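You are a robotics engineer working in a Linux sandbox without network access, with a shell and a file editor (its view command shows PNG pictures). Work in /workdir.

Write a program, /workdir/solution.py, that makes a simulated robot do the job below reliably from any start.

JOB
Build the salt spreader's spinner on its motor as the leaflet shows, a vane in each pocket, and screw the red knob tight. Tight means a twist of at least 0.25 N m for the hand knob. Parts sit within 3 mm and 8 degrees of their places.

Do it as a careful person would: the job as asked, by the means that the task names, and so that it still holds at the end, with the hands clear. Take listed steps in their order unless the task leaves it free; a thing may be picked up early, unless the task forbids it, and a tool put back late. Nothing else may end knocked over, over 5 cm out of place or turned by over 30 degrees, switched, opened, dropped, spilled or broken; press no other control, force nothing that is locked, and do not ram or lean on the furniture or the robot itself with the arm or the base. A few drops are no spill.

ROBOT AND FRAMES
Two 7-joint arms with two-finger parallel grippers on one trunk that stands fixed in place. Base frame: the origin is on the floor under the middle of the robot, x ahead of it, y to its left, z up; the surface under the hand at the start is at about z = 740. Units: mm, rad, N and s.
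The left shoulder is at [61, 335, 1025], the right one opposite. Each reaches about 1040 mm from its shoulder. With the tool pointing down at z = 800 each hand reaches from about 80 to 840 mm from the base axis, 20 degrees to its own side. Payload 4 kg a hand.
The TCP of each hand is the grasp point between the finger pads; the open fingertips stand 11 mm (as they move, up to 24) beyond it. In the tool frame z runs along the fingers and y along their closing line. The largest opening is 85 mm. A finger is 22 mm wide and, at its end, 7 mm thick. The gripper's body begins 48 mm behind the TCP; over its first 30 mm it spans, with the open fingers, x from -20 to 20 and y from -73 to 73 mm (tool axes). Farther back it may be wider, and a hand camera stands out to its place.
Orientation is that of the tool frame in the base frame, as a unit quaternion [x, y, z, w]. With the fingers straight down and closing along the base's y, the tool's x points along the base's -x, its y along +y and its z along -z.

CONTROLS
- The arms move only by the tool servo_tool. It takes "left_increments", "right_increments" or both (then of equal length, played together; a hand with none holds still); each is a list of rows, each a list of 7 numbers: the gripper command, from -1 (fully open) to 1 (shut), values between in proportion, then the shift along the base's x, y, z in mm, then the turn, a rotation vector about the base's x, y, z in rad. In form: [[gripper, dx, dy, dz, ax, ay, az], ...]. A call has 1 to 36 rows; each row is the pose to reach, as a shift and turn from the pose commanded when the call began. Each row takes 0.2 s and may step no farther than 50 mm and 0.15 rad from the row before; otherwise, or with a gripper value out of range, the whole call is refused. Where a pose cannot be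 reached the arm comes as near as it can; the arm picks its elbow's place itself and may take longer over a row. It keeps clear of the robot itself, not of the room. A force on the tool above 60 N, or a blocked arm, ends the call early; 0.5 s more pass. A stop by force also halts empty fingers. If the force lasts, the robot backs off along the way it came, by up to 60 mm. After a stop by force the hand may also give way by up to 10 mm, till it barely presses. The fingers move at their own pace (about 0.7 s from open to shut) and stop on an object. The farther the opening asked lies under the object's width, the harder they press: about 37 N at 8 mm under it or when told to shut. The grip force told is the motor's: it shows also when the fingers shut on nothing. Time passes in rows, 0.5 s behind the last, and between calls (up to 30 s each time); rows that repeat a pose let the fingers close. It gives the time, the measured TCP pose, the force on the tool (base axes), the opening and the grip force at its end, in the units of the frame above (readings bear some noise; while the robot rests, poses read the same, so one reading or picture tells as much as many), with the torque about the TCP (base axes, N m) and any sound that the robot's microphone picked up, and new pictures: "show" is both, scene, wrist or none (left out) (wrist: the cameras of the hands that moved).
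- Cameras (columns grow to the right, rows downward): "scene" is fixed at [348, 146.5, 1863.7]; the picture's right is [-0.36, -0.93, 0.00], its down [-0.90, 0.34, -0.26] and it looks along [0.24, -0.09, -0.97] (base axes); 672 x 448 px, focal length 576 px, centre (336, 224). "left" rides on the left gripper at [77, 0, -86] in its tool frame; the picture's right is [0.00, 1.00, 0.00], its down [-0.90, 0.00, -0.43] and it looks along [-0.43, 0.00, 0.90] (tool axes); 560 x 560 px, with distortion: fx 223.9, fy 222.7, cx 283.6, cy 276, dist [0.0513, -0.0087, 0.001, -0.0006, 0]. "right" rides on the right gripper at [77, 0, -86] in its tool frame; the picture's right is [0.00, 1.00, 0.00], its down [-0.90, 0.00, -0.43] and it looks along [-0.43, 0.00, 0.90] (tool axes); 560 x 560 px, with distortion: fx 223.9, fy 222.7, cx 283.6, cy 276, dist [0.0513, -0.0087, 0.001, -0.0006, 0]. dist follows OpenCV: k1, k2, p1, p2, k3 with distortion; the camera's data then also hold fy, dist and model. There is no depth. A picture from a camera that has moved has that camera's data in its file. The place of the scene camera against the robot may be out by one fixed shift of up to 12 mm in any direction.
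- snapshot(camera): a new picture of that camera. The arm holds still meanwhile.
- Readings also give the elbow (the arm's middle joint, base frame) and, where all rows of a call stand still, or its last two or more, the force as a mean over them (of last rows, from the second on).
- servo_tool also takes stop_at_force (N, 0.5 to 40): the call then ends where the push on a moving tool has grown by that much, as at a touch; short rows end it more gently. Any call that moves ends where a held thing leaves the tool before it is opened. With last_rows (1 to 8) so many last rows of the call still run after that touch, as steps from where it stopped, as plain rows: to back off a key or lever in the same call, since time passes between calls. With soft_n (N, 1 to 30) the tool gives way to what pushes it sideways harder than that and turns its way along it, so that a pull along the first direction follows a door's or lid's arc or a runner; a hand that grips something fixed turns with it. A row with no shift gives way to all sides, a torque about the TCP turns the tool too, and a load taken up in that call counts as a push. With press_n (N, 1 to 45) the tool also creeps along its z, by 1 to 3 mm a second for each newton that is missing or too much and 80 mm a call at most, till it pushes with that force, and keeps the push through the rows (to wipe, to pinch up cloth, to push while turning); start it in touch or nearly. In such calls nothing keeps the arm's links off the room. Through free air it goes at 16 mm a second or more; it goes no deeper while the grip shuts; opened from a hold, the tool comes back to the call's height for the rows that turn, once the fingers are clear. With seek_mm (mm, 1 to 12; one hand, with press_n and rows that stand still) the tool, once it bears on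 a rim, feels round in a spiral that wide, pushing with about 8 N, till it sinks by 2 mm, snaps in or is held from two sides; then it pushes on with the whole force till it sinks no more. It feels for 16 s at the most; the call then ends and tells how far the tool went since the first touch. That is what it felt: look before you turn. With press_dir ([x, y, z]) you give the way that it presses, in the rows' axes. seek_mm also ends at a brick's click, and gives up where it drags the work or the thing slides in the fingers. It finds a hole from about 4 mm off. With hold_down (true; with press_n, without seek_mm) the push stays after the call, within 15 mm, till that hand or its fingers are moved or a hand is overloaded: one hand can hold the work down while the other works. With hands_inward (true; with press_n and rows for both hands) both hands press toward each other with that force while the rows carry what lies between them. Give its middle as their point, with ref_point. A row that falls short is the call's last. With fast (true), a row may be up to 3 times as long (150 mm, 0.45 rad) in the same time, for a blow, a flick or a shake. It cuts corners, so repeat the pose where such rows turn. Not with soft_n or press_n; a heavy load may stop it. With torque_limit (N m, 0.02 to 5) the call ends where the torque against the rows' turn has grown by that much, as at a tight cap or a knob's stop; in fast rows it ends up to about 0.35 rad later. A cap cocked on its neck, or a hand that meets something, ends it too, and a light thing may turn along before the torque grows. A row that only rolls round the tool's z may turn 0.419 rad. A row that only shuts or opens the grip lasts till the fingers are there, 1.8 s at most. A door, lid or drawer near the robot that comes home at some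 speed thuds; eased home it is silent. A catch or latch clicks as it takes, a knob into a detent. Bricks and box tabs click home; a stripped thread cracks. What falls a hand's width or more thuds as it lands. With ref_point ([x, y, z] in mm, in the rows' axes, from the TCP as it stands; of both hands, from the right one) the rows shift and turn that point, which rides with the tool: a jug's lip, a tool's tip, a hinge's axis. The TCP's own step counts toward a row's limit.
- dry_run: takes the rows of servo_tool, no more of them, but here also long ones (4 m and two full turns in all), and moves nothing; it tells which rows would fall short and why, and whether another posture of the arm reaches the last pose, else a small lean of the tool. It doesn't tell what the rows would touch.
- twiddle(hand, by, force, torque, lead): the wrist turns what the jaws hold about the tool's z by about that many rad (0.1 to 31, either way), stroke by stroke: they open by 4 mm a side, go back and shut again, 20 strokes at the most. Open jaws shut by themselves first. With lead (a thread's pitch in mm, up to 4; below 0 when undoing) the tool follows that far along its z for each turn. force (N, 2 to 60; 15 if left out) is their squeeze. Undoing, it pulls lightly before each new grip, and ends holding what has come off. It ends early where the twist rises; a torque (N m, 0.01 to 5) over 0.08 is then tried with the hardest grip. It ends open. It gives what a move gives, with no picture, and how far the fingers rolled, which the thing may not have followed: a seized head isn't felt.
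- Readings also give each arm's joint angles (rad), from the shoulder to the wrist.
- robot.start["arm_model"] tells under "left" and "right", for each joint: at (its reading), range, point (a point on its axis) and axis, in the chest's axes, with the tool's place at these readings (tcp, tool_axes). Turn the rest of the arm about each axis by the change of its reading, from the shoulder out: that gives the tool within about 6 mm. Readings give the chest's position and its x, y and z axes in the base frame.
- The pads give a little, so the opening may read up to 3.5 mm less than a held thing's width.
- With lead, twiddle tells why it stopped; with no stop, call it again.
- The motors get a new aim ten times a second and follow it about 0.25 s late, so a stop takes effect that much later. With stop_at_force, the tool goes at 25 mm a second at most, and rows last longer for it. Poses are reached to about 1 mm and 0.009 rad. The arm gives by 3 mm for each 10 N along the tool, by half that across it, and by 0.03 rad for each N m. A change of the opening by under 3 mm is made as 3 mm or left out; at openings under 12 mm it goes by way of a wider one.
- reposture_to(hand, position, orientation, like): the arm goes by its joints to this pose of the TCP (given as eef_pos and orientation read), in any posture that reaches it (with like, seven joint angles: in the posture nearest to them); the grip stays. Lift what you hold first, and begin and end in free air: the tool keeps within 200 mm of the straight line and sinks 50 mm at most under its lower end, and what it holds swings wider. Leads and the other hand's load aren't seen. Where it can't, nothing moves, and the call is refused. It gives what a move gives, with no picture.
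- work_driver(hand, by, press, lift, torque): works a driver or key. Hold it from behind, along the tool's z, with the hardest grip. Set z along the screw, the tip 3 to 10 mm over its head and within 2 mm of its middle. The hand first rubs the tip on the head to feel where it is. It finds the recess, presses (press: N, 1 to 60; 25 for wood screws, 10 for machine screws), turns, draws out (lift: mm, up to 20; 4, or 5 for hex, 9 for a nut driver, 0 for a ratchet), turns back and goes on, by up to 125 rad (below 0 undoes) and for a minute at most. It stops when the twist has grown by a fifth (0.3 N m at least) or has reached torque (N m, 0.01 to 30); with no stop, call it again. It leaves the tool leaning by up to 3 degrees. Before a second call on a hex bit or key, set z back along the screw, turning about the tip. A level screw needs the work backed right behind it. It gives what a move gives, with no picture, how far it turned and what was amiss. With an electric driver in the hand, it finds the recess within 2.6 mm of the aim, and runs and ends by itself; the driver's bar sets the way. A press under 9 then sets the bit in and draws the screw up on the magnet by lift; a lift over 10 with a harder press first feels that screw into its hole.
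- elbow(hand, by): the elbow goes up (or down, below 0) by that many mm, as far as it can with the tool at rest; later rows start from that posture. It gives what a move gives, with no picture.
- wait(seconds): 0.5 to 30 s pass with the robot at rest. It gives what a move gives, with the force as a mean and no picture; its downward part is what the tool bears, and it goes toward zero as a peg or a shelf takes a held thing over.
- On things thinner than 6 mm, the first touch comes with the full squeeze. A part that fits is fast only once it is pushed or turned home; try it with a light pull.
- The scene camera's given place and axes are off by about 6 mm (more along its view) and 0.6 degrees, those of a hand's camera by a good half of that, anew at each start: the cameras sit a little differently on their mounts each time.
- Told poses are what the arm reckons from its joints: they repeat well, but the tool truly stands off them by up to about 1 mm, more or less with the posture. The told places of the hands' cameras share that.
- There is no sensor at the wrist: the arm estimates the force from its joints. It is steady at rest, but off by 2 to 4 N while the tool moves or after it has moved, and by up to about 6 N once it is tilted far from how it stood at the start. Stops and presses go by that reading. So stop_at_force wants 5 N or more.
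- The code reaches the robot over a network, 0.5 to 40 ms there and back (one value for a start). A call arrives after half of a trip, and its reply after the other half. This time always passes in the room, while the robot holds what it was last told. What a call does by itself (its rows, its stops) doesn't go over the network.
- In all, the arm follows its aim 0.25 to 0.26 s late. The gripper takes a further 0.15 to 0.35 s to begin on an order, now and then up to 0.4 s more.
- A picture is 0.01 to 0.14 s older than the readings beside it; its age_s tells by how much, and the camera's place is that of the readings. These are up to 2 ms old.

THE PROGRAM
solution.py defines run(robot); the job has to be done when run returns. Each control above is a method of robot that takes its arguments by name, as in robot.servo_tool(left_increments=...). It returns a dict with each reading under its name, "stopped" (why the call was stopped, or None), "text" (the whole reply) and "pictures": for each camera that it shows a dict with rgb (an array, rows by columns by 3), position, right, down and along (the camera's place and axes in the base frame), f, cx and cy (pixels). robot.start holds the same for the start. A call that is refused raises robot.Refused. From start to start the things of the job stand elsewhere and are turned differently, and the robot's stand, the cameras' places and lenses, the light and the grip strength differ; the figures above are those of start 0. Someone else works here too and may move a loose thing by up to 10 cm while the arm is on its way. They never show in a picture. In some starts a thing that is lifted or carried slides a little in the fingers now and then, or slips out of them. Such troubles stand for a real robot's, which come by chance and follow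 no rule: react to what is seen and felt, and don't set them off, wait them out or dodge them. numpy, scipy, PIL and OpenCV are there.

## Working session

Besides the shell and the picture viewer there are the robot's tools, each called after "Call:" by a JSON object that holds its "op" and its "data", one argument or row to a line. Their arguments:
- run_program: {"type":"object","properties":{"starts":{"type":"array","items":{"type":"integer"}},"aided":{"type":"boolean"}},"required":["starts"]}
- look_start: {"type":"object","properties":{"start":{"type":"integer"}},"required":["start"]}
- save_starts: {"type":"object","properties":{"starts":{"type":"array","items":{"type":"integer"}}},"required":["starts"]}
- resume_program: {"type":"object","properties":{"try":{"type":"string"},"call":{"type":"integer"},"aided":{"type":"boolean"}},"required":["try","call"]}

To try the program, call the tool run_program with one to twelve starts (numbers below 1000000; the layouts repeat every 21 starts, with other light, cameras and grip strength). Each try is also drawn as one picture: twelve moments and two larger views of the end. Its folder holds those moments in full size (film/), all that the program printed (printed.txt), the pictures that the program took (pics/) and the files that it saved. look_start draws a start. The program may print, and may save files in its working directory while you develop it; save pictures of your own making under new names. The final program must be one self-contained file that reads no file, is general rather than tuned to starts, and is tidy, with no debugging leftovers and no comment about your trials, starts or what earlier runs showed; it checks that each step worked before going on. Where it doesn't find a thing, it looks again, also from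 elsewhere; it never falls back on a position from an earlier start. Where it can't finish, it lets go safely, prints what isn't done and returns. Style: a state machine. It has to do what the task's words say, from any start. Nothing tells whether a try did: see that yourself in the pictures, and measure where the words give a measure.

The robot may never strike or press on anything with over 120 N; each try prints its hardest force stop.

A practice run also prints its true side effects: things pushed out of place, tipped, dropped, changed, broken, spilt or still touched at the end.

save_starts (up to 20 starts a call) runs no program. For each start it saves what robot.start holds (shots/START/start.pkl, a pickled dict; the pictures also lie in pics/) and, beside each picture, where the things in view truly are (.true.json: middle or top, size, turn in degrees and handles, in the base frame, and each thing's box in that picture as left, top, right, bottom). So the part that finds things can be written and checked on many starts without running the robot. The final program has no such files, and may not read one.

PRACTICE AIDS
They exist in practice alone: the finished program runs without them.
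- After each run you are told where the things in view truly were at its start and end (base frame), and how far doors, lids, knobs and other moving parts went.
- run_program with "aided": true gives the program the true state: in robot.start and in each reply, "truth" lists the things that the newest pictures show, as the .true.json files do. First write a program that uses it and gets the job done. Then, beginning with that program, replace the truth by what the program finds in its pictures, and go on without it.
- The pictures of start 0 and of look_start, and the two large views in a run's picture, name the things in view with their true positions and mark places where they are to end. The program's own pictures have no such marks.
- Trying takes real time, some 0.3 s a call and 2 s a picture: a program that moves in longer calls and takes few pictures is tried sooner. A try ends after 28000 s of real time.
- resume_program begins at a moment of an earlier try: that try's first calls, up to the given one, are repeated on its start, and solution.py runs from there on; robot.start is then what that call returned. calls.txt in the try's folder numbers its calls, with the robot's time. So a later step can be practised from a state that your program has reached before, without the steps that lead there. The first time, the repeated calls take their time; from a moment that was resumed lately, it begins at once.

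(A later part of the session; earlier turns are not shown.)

View /tmp/m1.png

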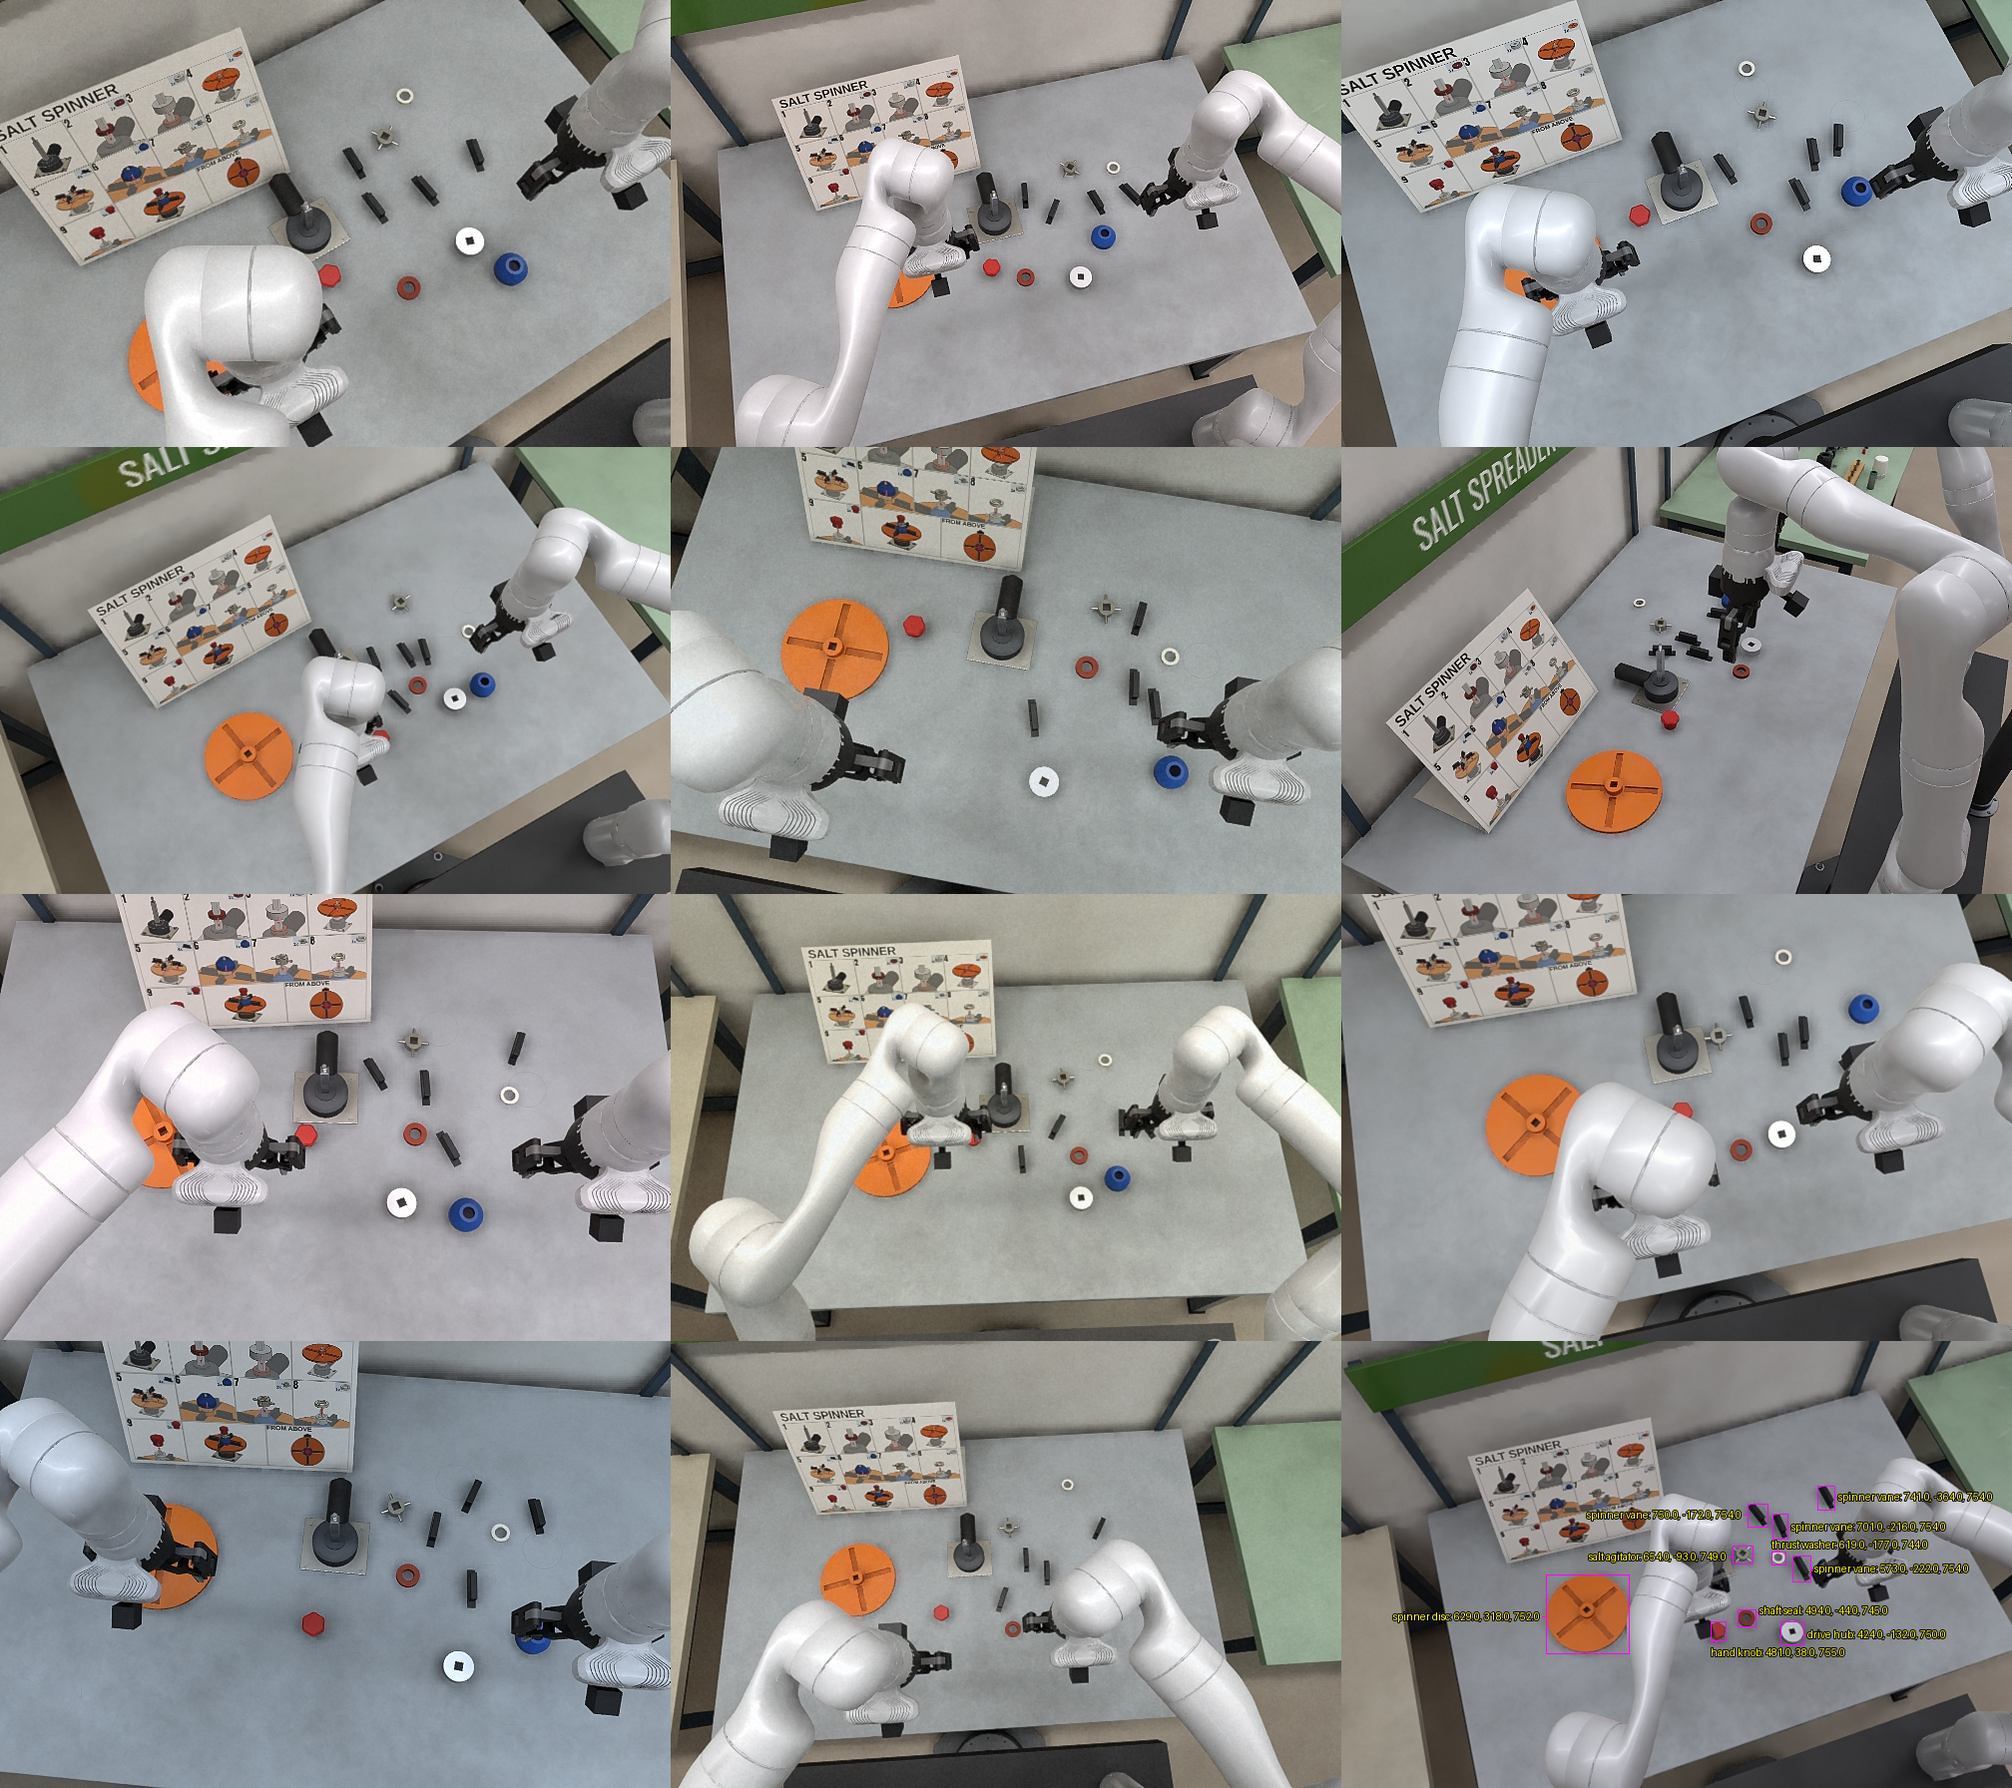

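```bash
mkdir -p /workdir/dev; cd /workdir; cat > dev/base.py <<'EOF'
import numpy as np, pickle, cv2
from scipy.spatial.transform import Rotation as Rot
DOWN = np.diag([-1.0, 1.0, -1.0])
def Rz(a): return Rot.from_rotvec([0,0,a]).as_matrix()
def Ry(a): return Rot.from_rotvec([0,a,0]).as_matrix()
def Rx(a): return Rot.from_rotvec([a,0,0]).as_matrix()
def down(yaw=0., pitch=0.):
    # pitch>0: fingers point forward
    return Rz(yaw) @ Ry(-pitch) @ DOWN
class Arm:
    def __init__(s, robot, side):
        s.robot=robot; s.side=side; s.grip=-1.; s.take(robot.start); s.n=0
        if s.r[side+'_grasp_force']>5: s.grip=1.
    def take(s, r):
        s.r=r; s.p=np.array(r[s.side+'_eef_pos'],float); s.R=Rot.from_quat(r[s.side+'_orientation']).as_matrix()
        s.f=np.array(r[s.side+'_ft_force']); s.gap=r[s.side+'_finger_gap']; return r
    def rows(s, rows, **k):
        r=s.take(s.robot.servo_tool(**{s.side+'_increments':[[float(v) for v in x] for x in rows]}, **k))
        if r['stopped']: print('STOPPED', r['stopped'])
        return r
    def go(s, p, R=None, grip=None, step=45., **k):
        if grip is not None: s.grip=grip
        R=s.R if R is None else R
        d=np.array(p,float)-s.p; w=Rot.from_matrix(R@s.R.T).as_rotvec()
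        n=int(max(1,np.ceil(np.linalg.norm(d)/step),np.ceil(np.linalg.norm(w)/0.14)))
        assert n<=35,n
        return s.rows([[s.grip,*(d*i/n),*(w*i/n)] for i in list(range(1,n+1))+[n]], **k)
    def setgrip(s,g):
        s.grip=g; return s.rows([[g,0,0,0,0,0,0]]*2)
    def opening(s,mm): return s.setgrip(1-2*mm/85.)
    def look(s, name, cam=None):
        r=s.robot.snapshot(camera=cam or s.side)
        p=r['pictures'][cam or s.side]
        if s.side+'_eef_pos' in r: s.take(r)
        d=dict(p); d['tcp']=s.p.copy(); d['R']=s.R.copy(); d['truth']=r.get('truth'); d['gap']=s.gap
        pickle.dump(d,open(f'v_{name}.pkl','wb'))
        return d
    def aim(s, target, dist, yaw=0., pitch=0., **k):
        R=down(yaw,pitch)
        along=R@np.array([-0.43,0,0.903]); cam=np.array(target,float)-along*dist
        return s.go(cam-R@np.array([77,0,-86.]),R,**k)
def truth(robot):
    t=robot.start['truth']
    return t
EOF
cat dev/base.py > solution.py; cat >> solution.py <<'EOF'
def run(robot):
    print(robot.start['truth'])
    L=Arm(robot,'left'); R=Arm(robot,'right')
    # leaflet
    L.aim([880,195,880],260,0,0.45); L.look('leaf0')
    print(L.r['text'])
    for i,(y,z) in enumerate([(300,900),(195,900),(90,900),(90,850),(195,850),(300,850)]):
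        L.aim([815+(z-770)*0.6,y,z],190,0,0.45); L.look(f'leaf{i+1}')
    L.go([550,300,950],down())
    L.aim([619,302,760],200); L.look('disc0')
    L.aim([619,302,760],150); L.look('disc1')
    L.aim([569,272,760],150); L.look('disc2')
    L.go([450,380,1000],down())
    R.go([600,-50,1000],down())
    R.aim([650,10,860],220); R.look('motor0')
    R.aim([650,10,860],220,1.0); R.look('motor1')
    R.aim([650,10,840],220,1.0,0.7); R.look('motor2')
    R.aim([650,10,840],220,0.3,0.7); R.look('motor3')
    R.go([600,-150,1000],down())
    for n,p in dict(agit=[629,-92,750],vane=[646,-241,750],washer=[766,-266,745],cone=[505,-331,770],seal=[540,-212,745],hub=[450,-138,750],knob=[459,15,760]).items():
        R.aim(p,170); R.look(n+'0')
        R.aim(p,150); R.look(n+'1')
        R.aim(p,180,1.2,0.3); R.look(n+'2')
        R.aim(p,200,0,0)
    print(R.r['text'])
EOF
```

```text
(no output)
```

Call:
{"op": "run_program", "data": {
  "starts": [0],
  "aided": true
}}

```text
start 0: the program ran to its end; ended at 85 s after 81 calls; force stops 0; side effects: none; picture: runs/003_start0/film.png
truly, at the start (base frame, mm): shaft seal middle [540.0, -212.0, 745.0], turned -90.0 degrees; drive hub middle [450.0, -138.0, 750.0], turned -112.0 degrees; spinner disc middle [619.0, 302.0, 752.0], turned -44.0 degrees; spinner vane middle [722.0, -110.0, 754.0], turned 28.0 degrees; spinner vane middle [769.0, -190.0, 754.0], turned -25.0 degrees; spinner vane middle [646.0, -241.0, 754.0], turned 20.0 degrees; spinner vane middle [716.0, -359.0, 754.0], turned 0.0 degrees; clamp cone middle [505.0, -331.0, 757.0], turned -76.0 degrees; salt agitator middle [629.0, -92.0, 749.0], turned -54.0 degrees; thrust washer middle [766.0, -266.0, 744.0], turned -81.0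 degrees; hand knob middle [459.0, 15.0, 755.0], turned -121.0 degrees
truly, at the end (base frame, mm): shaft seal middle [540.0, -212.0, 745.0], turned -90.0 degrees; drive hub middle [450.0, -138.0, 750.0], turned -112.0 degrees; spinner disc middle [619.0, 302.0, 752.0], turned -44.0 degrees; spinner vane middle [722.0, -110.0, 754.0], turned 28.0 degrees; spinner vane middle [769.0, -190.0, 754.0], turned -25.0 degrees; spinner vane middle [646.0, -241.0, 754.0], turned 20.0 degrees; spinner vane middle [716.0, -359.0, 754.0], turned 0.0 degrees; salt agitator middle [629.0, -92.0, 749.0], turned -54.0 degrees; thrust washer middle [766.0, -266.0, 744.0], turned -81.0 degrees; hand knob middle [459.0, 15.0, 755.0], turned -121.0 degrees
4.0, 28.0], 'yaw': 20.0, 'tilt': 0, 'foot_top_z': [740.0, 768.0]}, {'name': 'spinner vane', 'centre': [716.0, -359.0, 754.0], 'size': [69.0, 14.0, 28.0], 'yaw': 0.0, 'tilt': 0, 'foot_top_z': [740.0, 768.0]}, {'name': 'clamp cone', 'centre': [505.0, -331.0, 757.0], 'size': [58.0, 58.0, 34.0], 'yaw': -76.0, 'tilt': 0, 'foot_top_z': [740.0, 774.0]}, {'name': 'salt agitator', 'centre': [629.0, -92.0, 749.0], 'size': [59.0, 59.0, 18.0], 'yaw': -54.0, 'tilt': 0, 'foot_top_z': [740.0, 758.0]}, {'name': 'thrust washer', 'centre': [766.0, -266.0, 744.0], 'size': [34.0, 34.0, 8.0], 'yaw': -81.0, 'tilt': 0, 'foot_top_z': [740.0, 748.0]}, {'name': 'hand knob', 'centre': [459.0, 15.0, 755.0], 'size': [42.0, 42.0, 31.0], 'yaw': -121.0, 'tilt': 0, 'foot_top_z': [740.0, 771.0]}]
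time: 2.7
left_eef_pos: [783.8, 195.5, 998.2]
left_orientation: [0.001, 0.975, 0.001, 0.222]
left_ft_force: [1.5, 0.4, -1.4]
left_wrist_torque: [-0.09, 0.28, -0.15]
left_finger_gap: 85.3
left_grasp_force: 0.1
left_joint angles: [0.093, 0.799, -0.318, 0.942, 0.407, 1.014, 2.73]
left_elbow: [359.1, 308.1, 1320.0]
right_eef_pos: [376.4, -264.6, 1126.2]
right_orientation: [0.001, 1.0, 0.0, 0.001]
right_ft_force: [0.6, -0.6, 0.5]
right_wrist_torque: [-0.02, 0.07, -0.06]
right_finger_gap: 85.3
right_grasp_force: 0.1
right_joint angles: [2.07, -0.473, 1.276, 1.609, 0.456, 1.669, 2.36]
right_elbow: [158.0, -489.0, 1401.9]
left joints allow a turn about the tool's z of: [0.349, -6.283]
chest position: [-0.1, 0.1, 1024.8]
chest axes: [[1.0, 0.0, 0.0], [0.0, 1.0, 0.0], [0.0, 0.0, 1.0]]
time: 84.7
left_eef_pos: [450.6, 379.8, 1000.4]
left_orientation: [0.001, 1.0, 0.002, -0.002]
left_ft_force: [-1.6, 0.9, -1.1]
left_wrist_torque: [0.01, -0.03, -0.16]
left_finger_gap: 85.3
left_grasp_force: 0.0
left_joint angles: [-0.611, 0.318, -0.639, 1.702, 0.206, 1.192, 3.061]
left_elbow: [161.0, 409.2, 1426.1]
right_eef_pos: [451.3, 3.6, 843.0]
right_orientation: [-0.31, 0.947, 0.046, 0.069]
right_ft_force: [-1.0, -0.2, 1.0]
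right_wrist_torque: [0.1, -0.25, -0.15]
right_finger_gap: 85.3
right_grasp_force: 0.1
right_joint angles: [3.067, -1.194, 1.642, 1.768, 1.326, 1.312, 2.096]
right_elbow: [448.9, -347.1, 1186.1]
right hand out of reach, approached as far as the arm can: row 5 (row 5: joint 1 at its end (1 is at the shoulder); short by 3.0 mm and 0.105 rad)
right joints allow a turn about the tool's z of: [5.061, -0.873]
chest position: [-0.1, 0.1, 1024.8]
chest axes: [[1.0, 0.0, 0.0], [0.0, 1.0, 0.0], [0.0, 0.0, 1.0]]
```

```bash
cd /workdir; ls runs/003_start0 runs/003_start0/pics | head -90 | tr '\n' ' '; head -12 runs/003_start0/calls.txt | cut -c1-300; grep STOPPED runs/003_start0/printed.txt
cat > dev/mont.py <<'EOF'
import sys,pickle,numpy as np,cv2
from PIL import Image
def mont(ims,cols,out):
    h=max(i.shape[0] for i in ims); w=max(i.shape[1] for i in ims)
    rows=(len(ims)+cols-1)//cols
    W=np.zeros((h*rows,w*cols,3),np.uint8)
    for k,i in enumerate(ims):
        W[(k//cols)*h:(k//cols)*h+i.shape[0],(k%cols)*w:(k%cols)*w+i.shape[1]]=i
    Image.fromarray(W).save(out)
def crop(rgb,cx,cy,r,s,gamma=1.):
    M=np.array([[s,0,-(cx-r)*s],[0,s,-(cy-r)*s]],float)
    o=cv2.warpAffine(rgb,M,(int(2*r*s),int(2*r*s)),flags=cv2.INTER_CUBIC)
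    return (255*(o/255.)**gamma).astype(np.uint8)
EOF
python3 -c "
import sys; sys.path.insert(0,'dev')
from mont import *
L=lambda n: pickle.load(open(f'runs/003_start0/v_{n}.pkl','rb'))['rgb']
mont([cv2.resize(L(n)[::-1,::-1][130:480],None,fx=1.8,fy=1.8,interpolation=cv2.INTER_CUBIC) for n in ['leaf1','leaf3','leaf6','leaf4']],2,'/tmp/a.png')
"
```

```text
runs/003_start0: calls.txt film film.png pics printed.txt solution.py v_agit0.pkl v_agit1.pkl v_agit2.pkl v_cone0.pkl v_cone1.pkl v_cone2.pkl v_disc0.pkl v_disc1.pkl v_disc2.pkl v_hub0.pkl v_hub1.pkl v_hub2.pkl v_knob0.pkl v_knob1.pkl v_knob2.pkl v_leaf0.pkl v_leaf1.pkl v_leaf2.pkl v_leaf3.pkl v_leaf4.pkl v_leaf5.pkl v_leaf6.pkl v_motor0.pkl v_motor1.pkl v_motor2.pkl v_motor3.pkl v_seal0.pkl v_seal1.pkl v_seal2.pkl v_vane0.pkl v_vane1.pkl v_vane2.pkl v_washer0.pkl v_washer1.pkl v_washer2.pkl  runs/003_start0/pics: 000_left.json 000_left.png 000_right.json 000_right.png 000_scene.json 000_scene.png 002_left.json 002_left.png 004_left.json 004_left.png 007_left.json 007_left.png 009_left.json 009_left.png 011_left.json 011_left.png 013_left.json 013_left.png 016_left.json 016_left.png 019_left.json 019_left.png 021_left.json 021_left.png 024_left.json 024_left.png 029_right.json 029_right.png 031_right.json 031_right.png 033_right.json 033_right.png 036_right.json 036_right.png 039_right.json 039_right.png 041_right.json 041_right.png 044_right.json 044_right.png 047_right.json 047_right.png 049_right.json 049_right.png 052_right.json 052_right.png 1 2.7 s servo_tool
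2 2.7 s snapshot
3 4.8 s servo_tool
4 4.8 s snapshot
5 6.9 s servo_tool
6 6.9 s snapshot
7 8.4 s servo_tool
8 8.4 s snapshot
9 10.0 s servo_tool
10 10.1 s snapshot
11 11.5 s servo_tool
12 11.5 s snapshot
```

View /tmp/a.png

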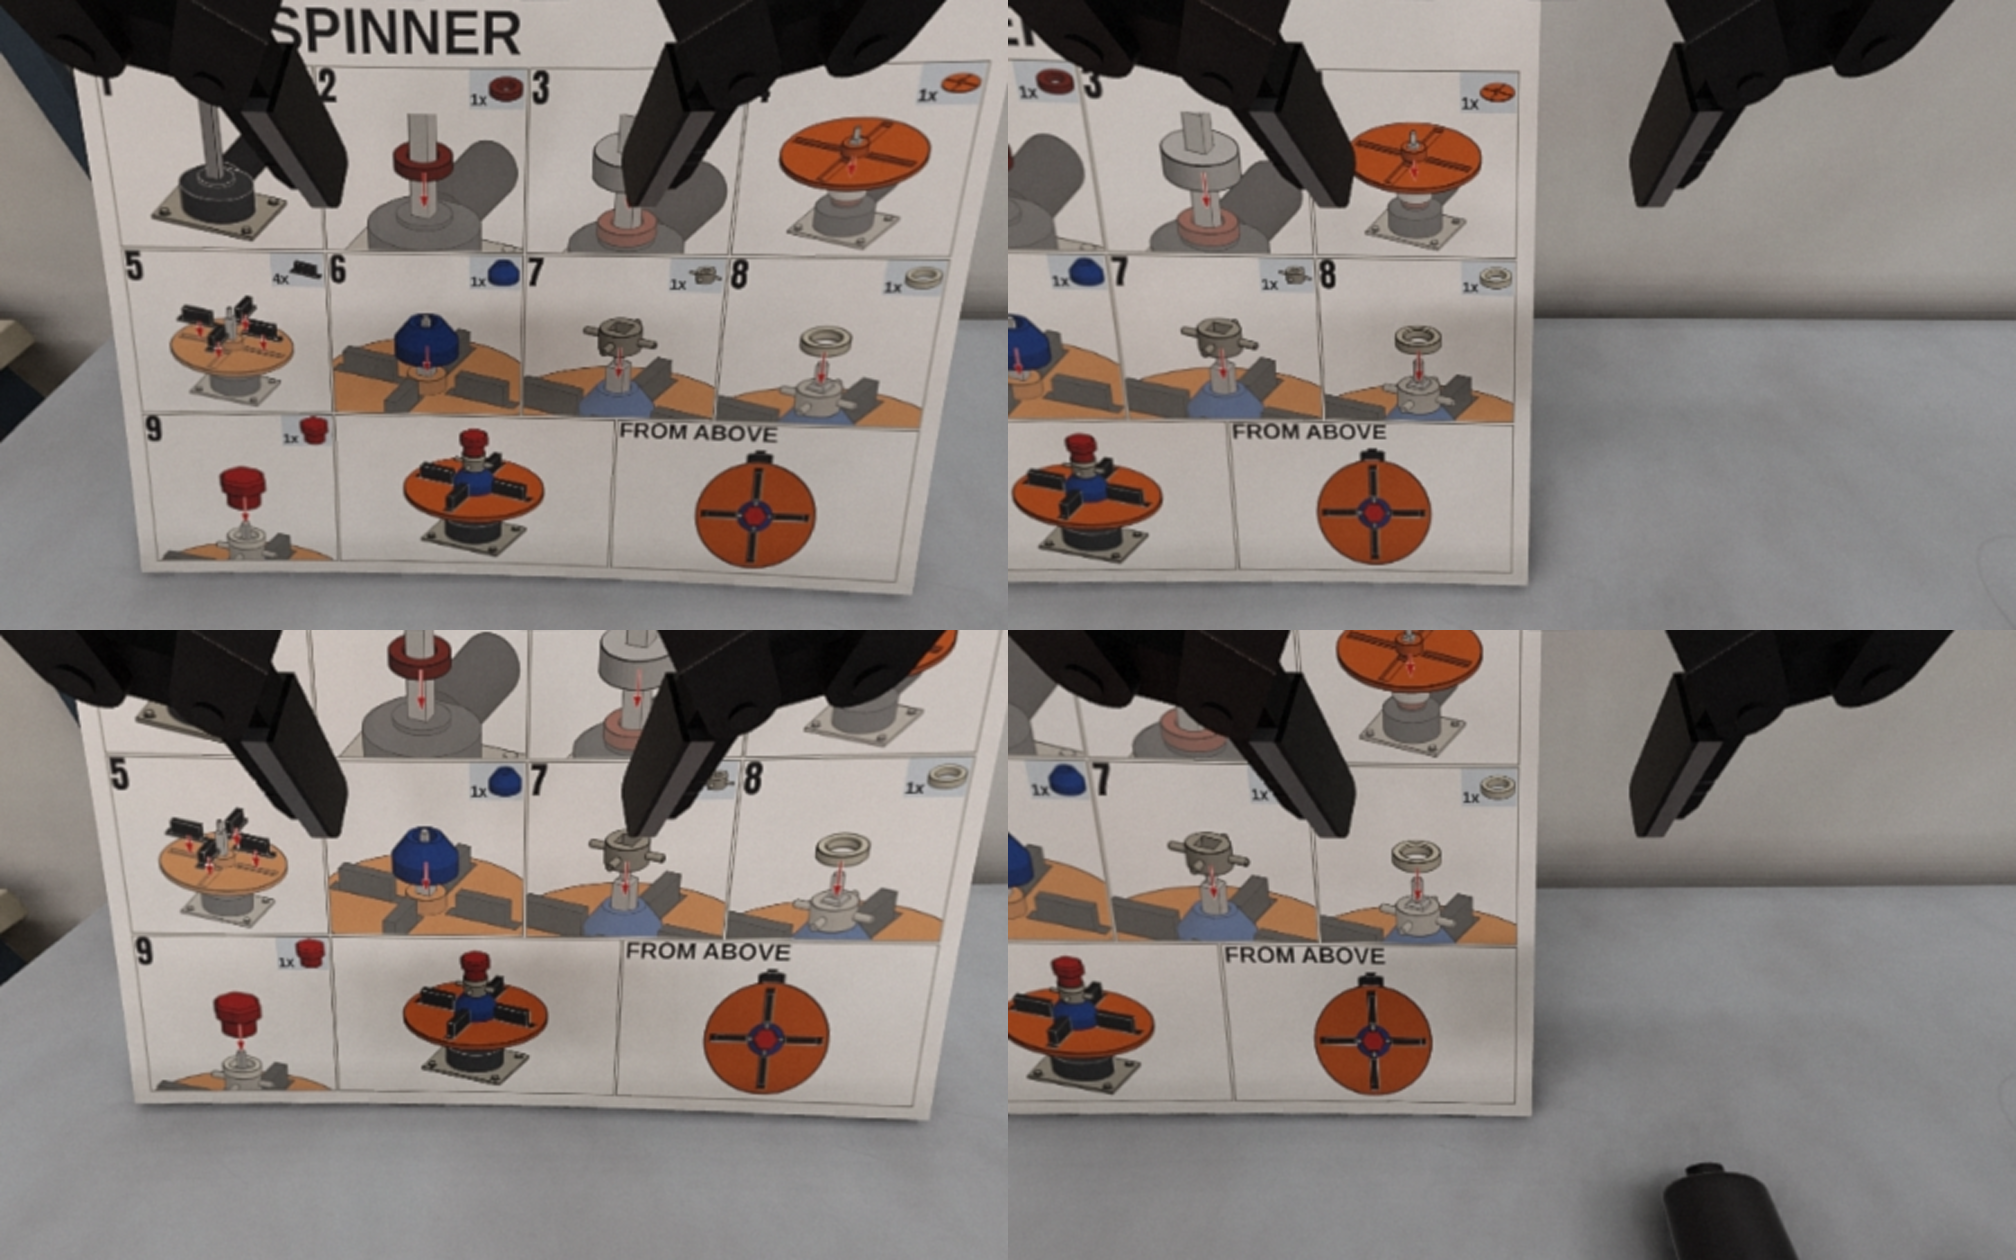

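```bash
cd /workdir; python3 -c "
import sys; sys.path.insert(0,'dev')
from mont import *
L=lambda n: pickle.load(open(f'runs/003_start0/v_{n}.pkl','rb'))['rgb']
mont([crop(L(n),283,276,65,3.2,0.7) for n in ['agit1','agit2','vane1','vane2','washer1','cone1','cone2','seal1','hub1','hub2','knob1','knob2']],4,'/tmp/a.png')
mont([crop(L(n),283,290,110,3,0.7) for n in ['motor0','motor1','motor2','motor3']]+[crop(L('disc0'),283,276,132,2.5,0.8),crop(L('disc1'),283,276,110,3,0.8)],3,'/tmp/b.png')
"
```

```text
(no output)
```

View /tmp/a.png

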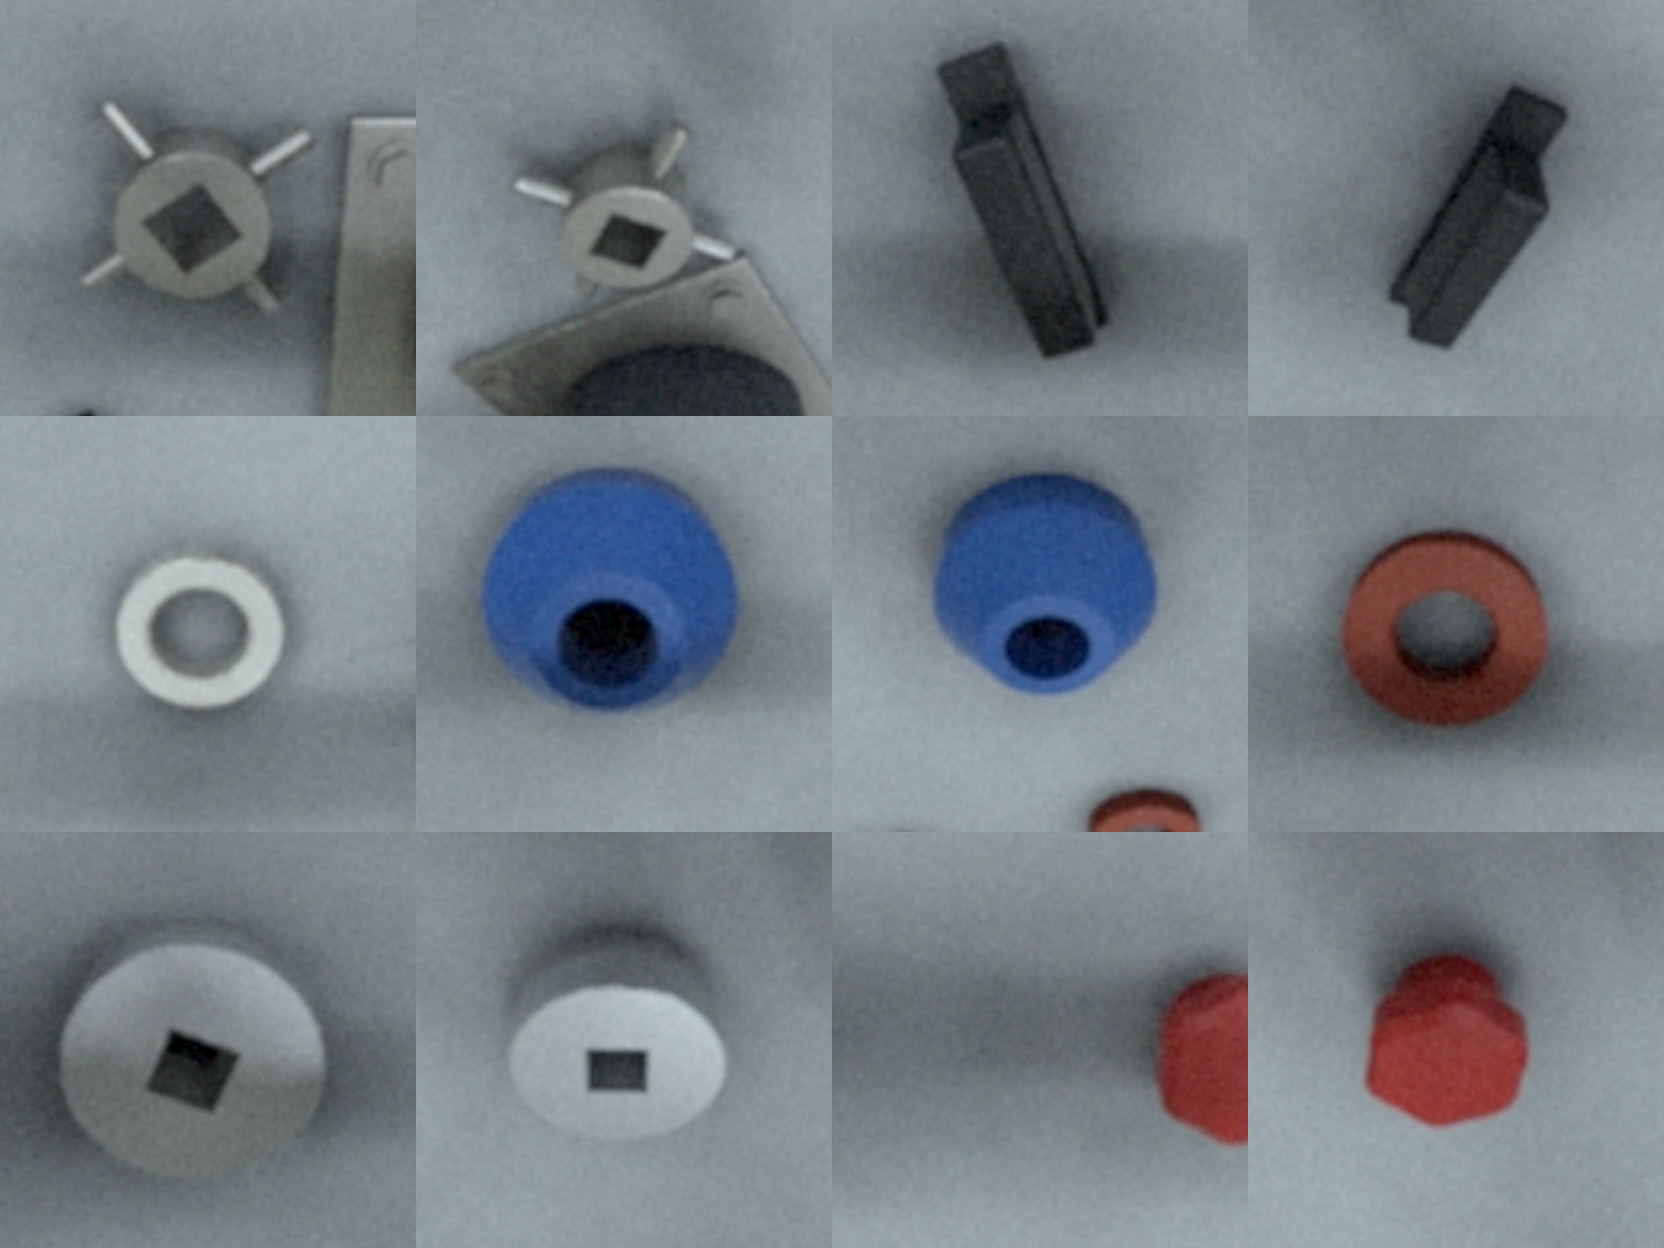

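View /tmp/b.png

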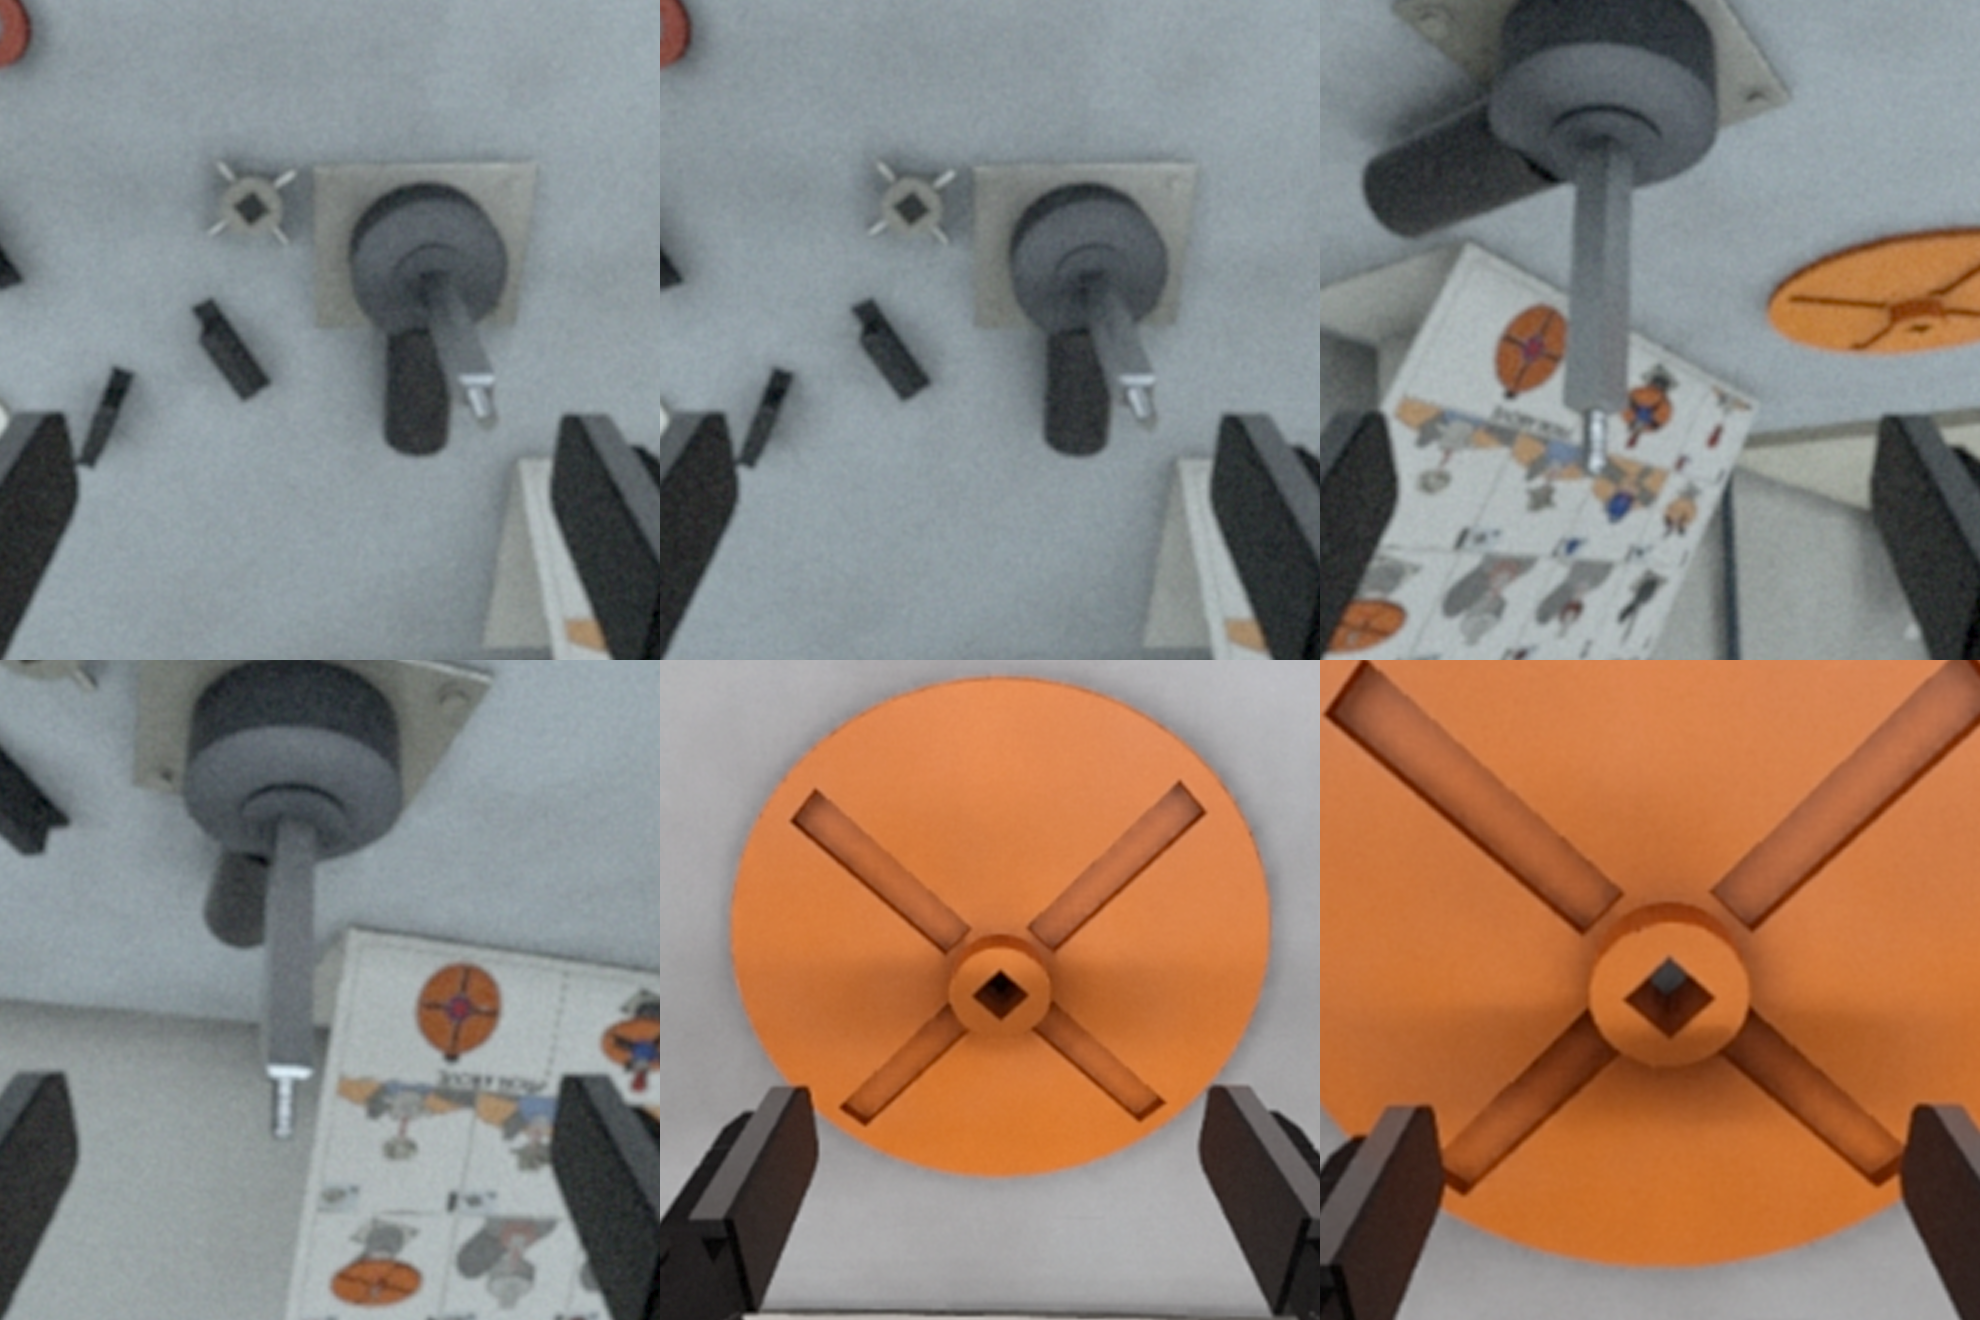

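```bash
cd /workdir; sed -n 26,38p runs/003_start0/calls.txt; python3 -c "
import pickle,numpy as np
np.set_printoptions(precision=3,suppress=True)
for n in ['motor0','motor1','motor2','motor3']:
    d=pickle.load(open(f'runs/003_start0/v_{n}.pkl','rb')); print(n,d['tcp'],d['R'][:,0],d['R'][:,2],d['position'],d['along'],d['age_s'])
from scipy.spatial.transform import Rotation as Rot
for s in range(8):
    d=pickle.load(open(f'shots/{s}/start.pkl','rb'))
    for h in ['left','right']:
        p=d['pictures'][h]; R=Rot.from_quat(d[h+'_orientation']).as_matrix()
        print(s,h,R.T@(p['position']-d[h+'_eef_pos']),R.T@p['along'],R.T@p['right'],p['f'],p['fy'],p['cx'],p['cy'],p['dist'])
"
```

```text
26 30.0 s servo_tool
27 30.0 s snapshot
28 32.5 s servo_tool
29 32.5 s snapshot
30 34.6 s servo_tool
31 34.6 s snapshot
32 36.5 s servo_tool
33 38.2 s servo_tool
34 38.2 s snapshot
35 39.1 s servo_tool
36 39.1 s snapshot
37 41.5 s servo_tool
38 41.5 s snapshot
motor0 [ 587.5  -63.4 1005.5] [-1.     0.003 -0.028] [ 0.028  0.046 -0.999] [ 506.7  -66.9 1090.1] [ 0.456  0.041 -0.889] 0.041
motor1 [ 587.5  -63.4 1005.4] [-1.     0.003 -0.028] [ 0.028  0.046 -0.999] [ 506.7  -66.9 1090. ] [ 0.456  0.041 -0.889] 0.035
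motor2 [603.4 -62.4 914.7] [-0.412 -0.643 -0.645] [ 0.346  0.545 -0.764] [ 540.8 -158.1  931.5] [ 0.49   0.768 -0.412] 0.024
motor3 [568.  -16.  915.1] [-0.731 -0.229 -0.643] [ 0.613  0.193 -0.766] [457.7 -49.6 932.4] [ 0.869  0.271 -0.415] 0.021
0 left [ 76.799  -0.754 -86.   ] [-0.43   0.     0.903] [0.001 1.    0.   ] 223.9 222.7 283.6 276.0 [ 0.051 -0.009  0.001 -0.001  0.   ]
0 right [ 77.928   0.744 -86.956] [-0.43   0.     0.903] [0.001 1.    0.   ] 223.9 222.7 283.6 276.0 [ 0.051 -0.009  0.001 -0.001  0.   ]
1 left [ 76.227  -0.753 -85.753] [-0.428 -0.     0.904] [0. 1. 0.] 223.9 222.7 283.6 276.0 [ 0.051 -0.009  0.001 -0.001  0.   ]
1 right [ 78.497  -1.357 -87.3  ] [-0.429 -0.001  0.903] [0.    1.    0.002] 223.9 222.7 283.6 276.0 [ 0.051 -0.009  0.001 -0.001  0.   ]
2 left [ 76.1   0.6 -85.9] [-0.43   0.     0.903] [0.001 1.    0.   ] 223.9 222.7 283.6 276.0 [ 0.051 -0.009  0.001 -0.001  0.   ]
2 right [ 76.224  -1.453 -86.753] [-0.43   0.001  0.903] [ 0.003  1.    -0.   ] 223.9 222.7 283.6 276.0 [ 0.051 -0.009  0.001 -0.001  0.   ]
3 left [ 76.5   1.  -86. ] [-0.43  -0.001  0.903] [-0.002  1.    -0.   ] 223.9 222.7 283.6 276.0 [ 0.051 -0.009  0.001 -0.001  0.   ]
3 right [ 75.126  -0.626 -87.052] [-0.429 -0.002  0.903] [-0.001  1.     0.002] 223.9 222.7 283.6 276.0 [ 0.051 -0.009  0.001 -0.001  0.   ]
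4 left [ 77.1  -0.4 -85.9] [-0.428 -0.001  0.904] [0.001 1.    0.001] 223.9 222.7 283.6 276.0 [ 0.051 -0.009  0.001 -0.001  0.   ]
4 right [ 78.201   0.644 -86.8  ] [-0.428 -0.001  0.904] [0.002 1.    0.002] 223.9 222.7 283.6 276.0 [ 0.051 -0.009  0.001 -0.001  0.   ]
5 left [ 76.199  -0.352 -85.9  ] [-0.431 -0.001  0.902] [0.003 1.    0.002] 223.9 222.7 283.6 276.0 [ 0.051 -0.009  0.001 -0.001  0.   ]
5 right [ 77.873  -1.227 -86.647] [-0.431 -0.001  0.902] [0.002 1.    0.003] 223.9 222.7 283.6 276.0 [ 0.051 -0.009  0.001 -0.001  0.   ]
6 left [ 76.201  -0.248 -86.   ] [-0.43  -0.002  0.903] [-0.     1.     0.002] 223.9 222.7 283.6 276.0 [ 0.051 -0.009  0.001 -0.001  0.   ]
6 right [ 77.898  -1.156 -86.7  ] [-0.431 -0.001  0.902] [0.    1.    0.002] 223.9 222.7 283.6 276.0 [ 0.051 -0.009  0.001 -0.001  0.   ]
7 left [ 77.2   0.9 -86.1] [-0.43  -0.001  0.903] [0.    1.    0.001] 223.9 222.7 283.6 276.0 [ 0.051 -0.009  0.001 -0.001  0.   ]
7 right [ 75.227   0.449 -87.151] [-0.43   0.     0.903] [0. 1. 0.] 223.9 222.7 283.6 276.0 [ 0.051 -0.009  0.001 -0.001  0.   ]
```

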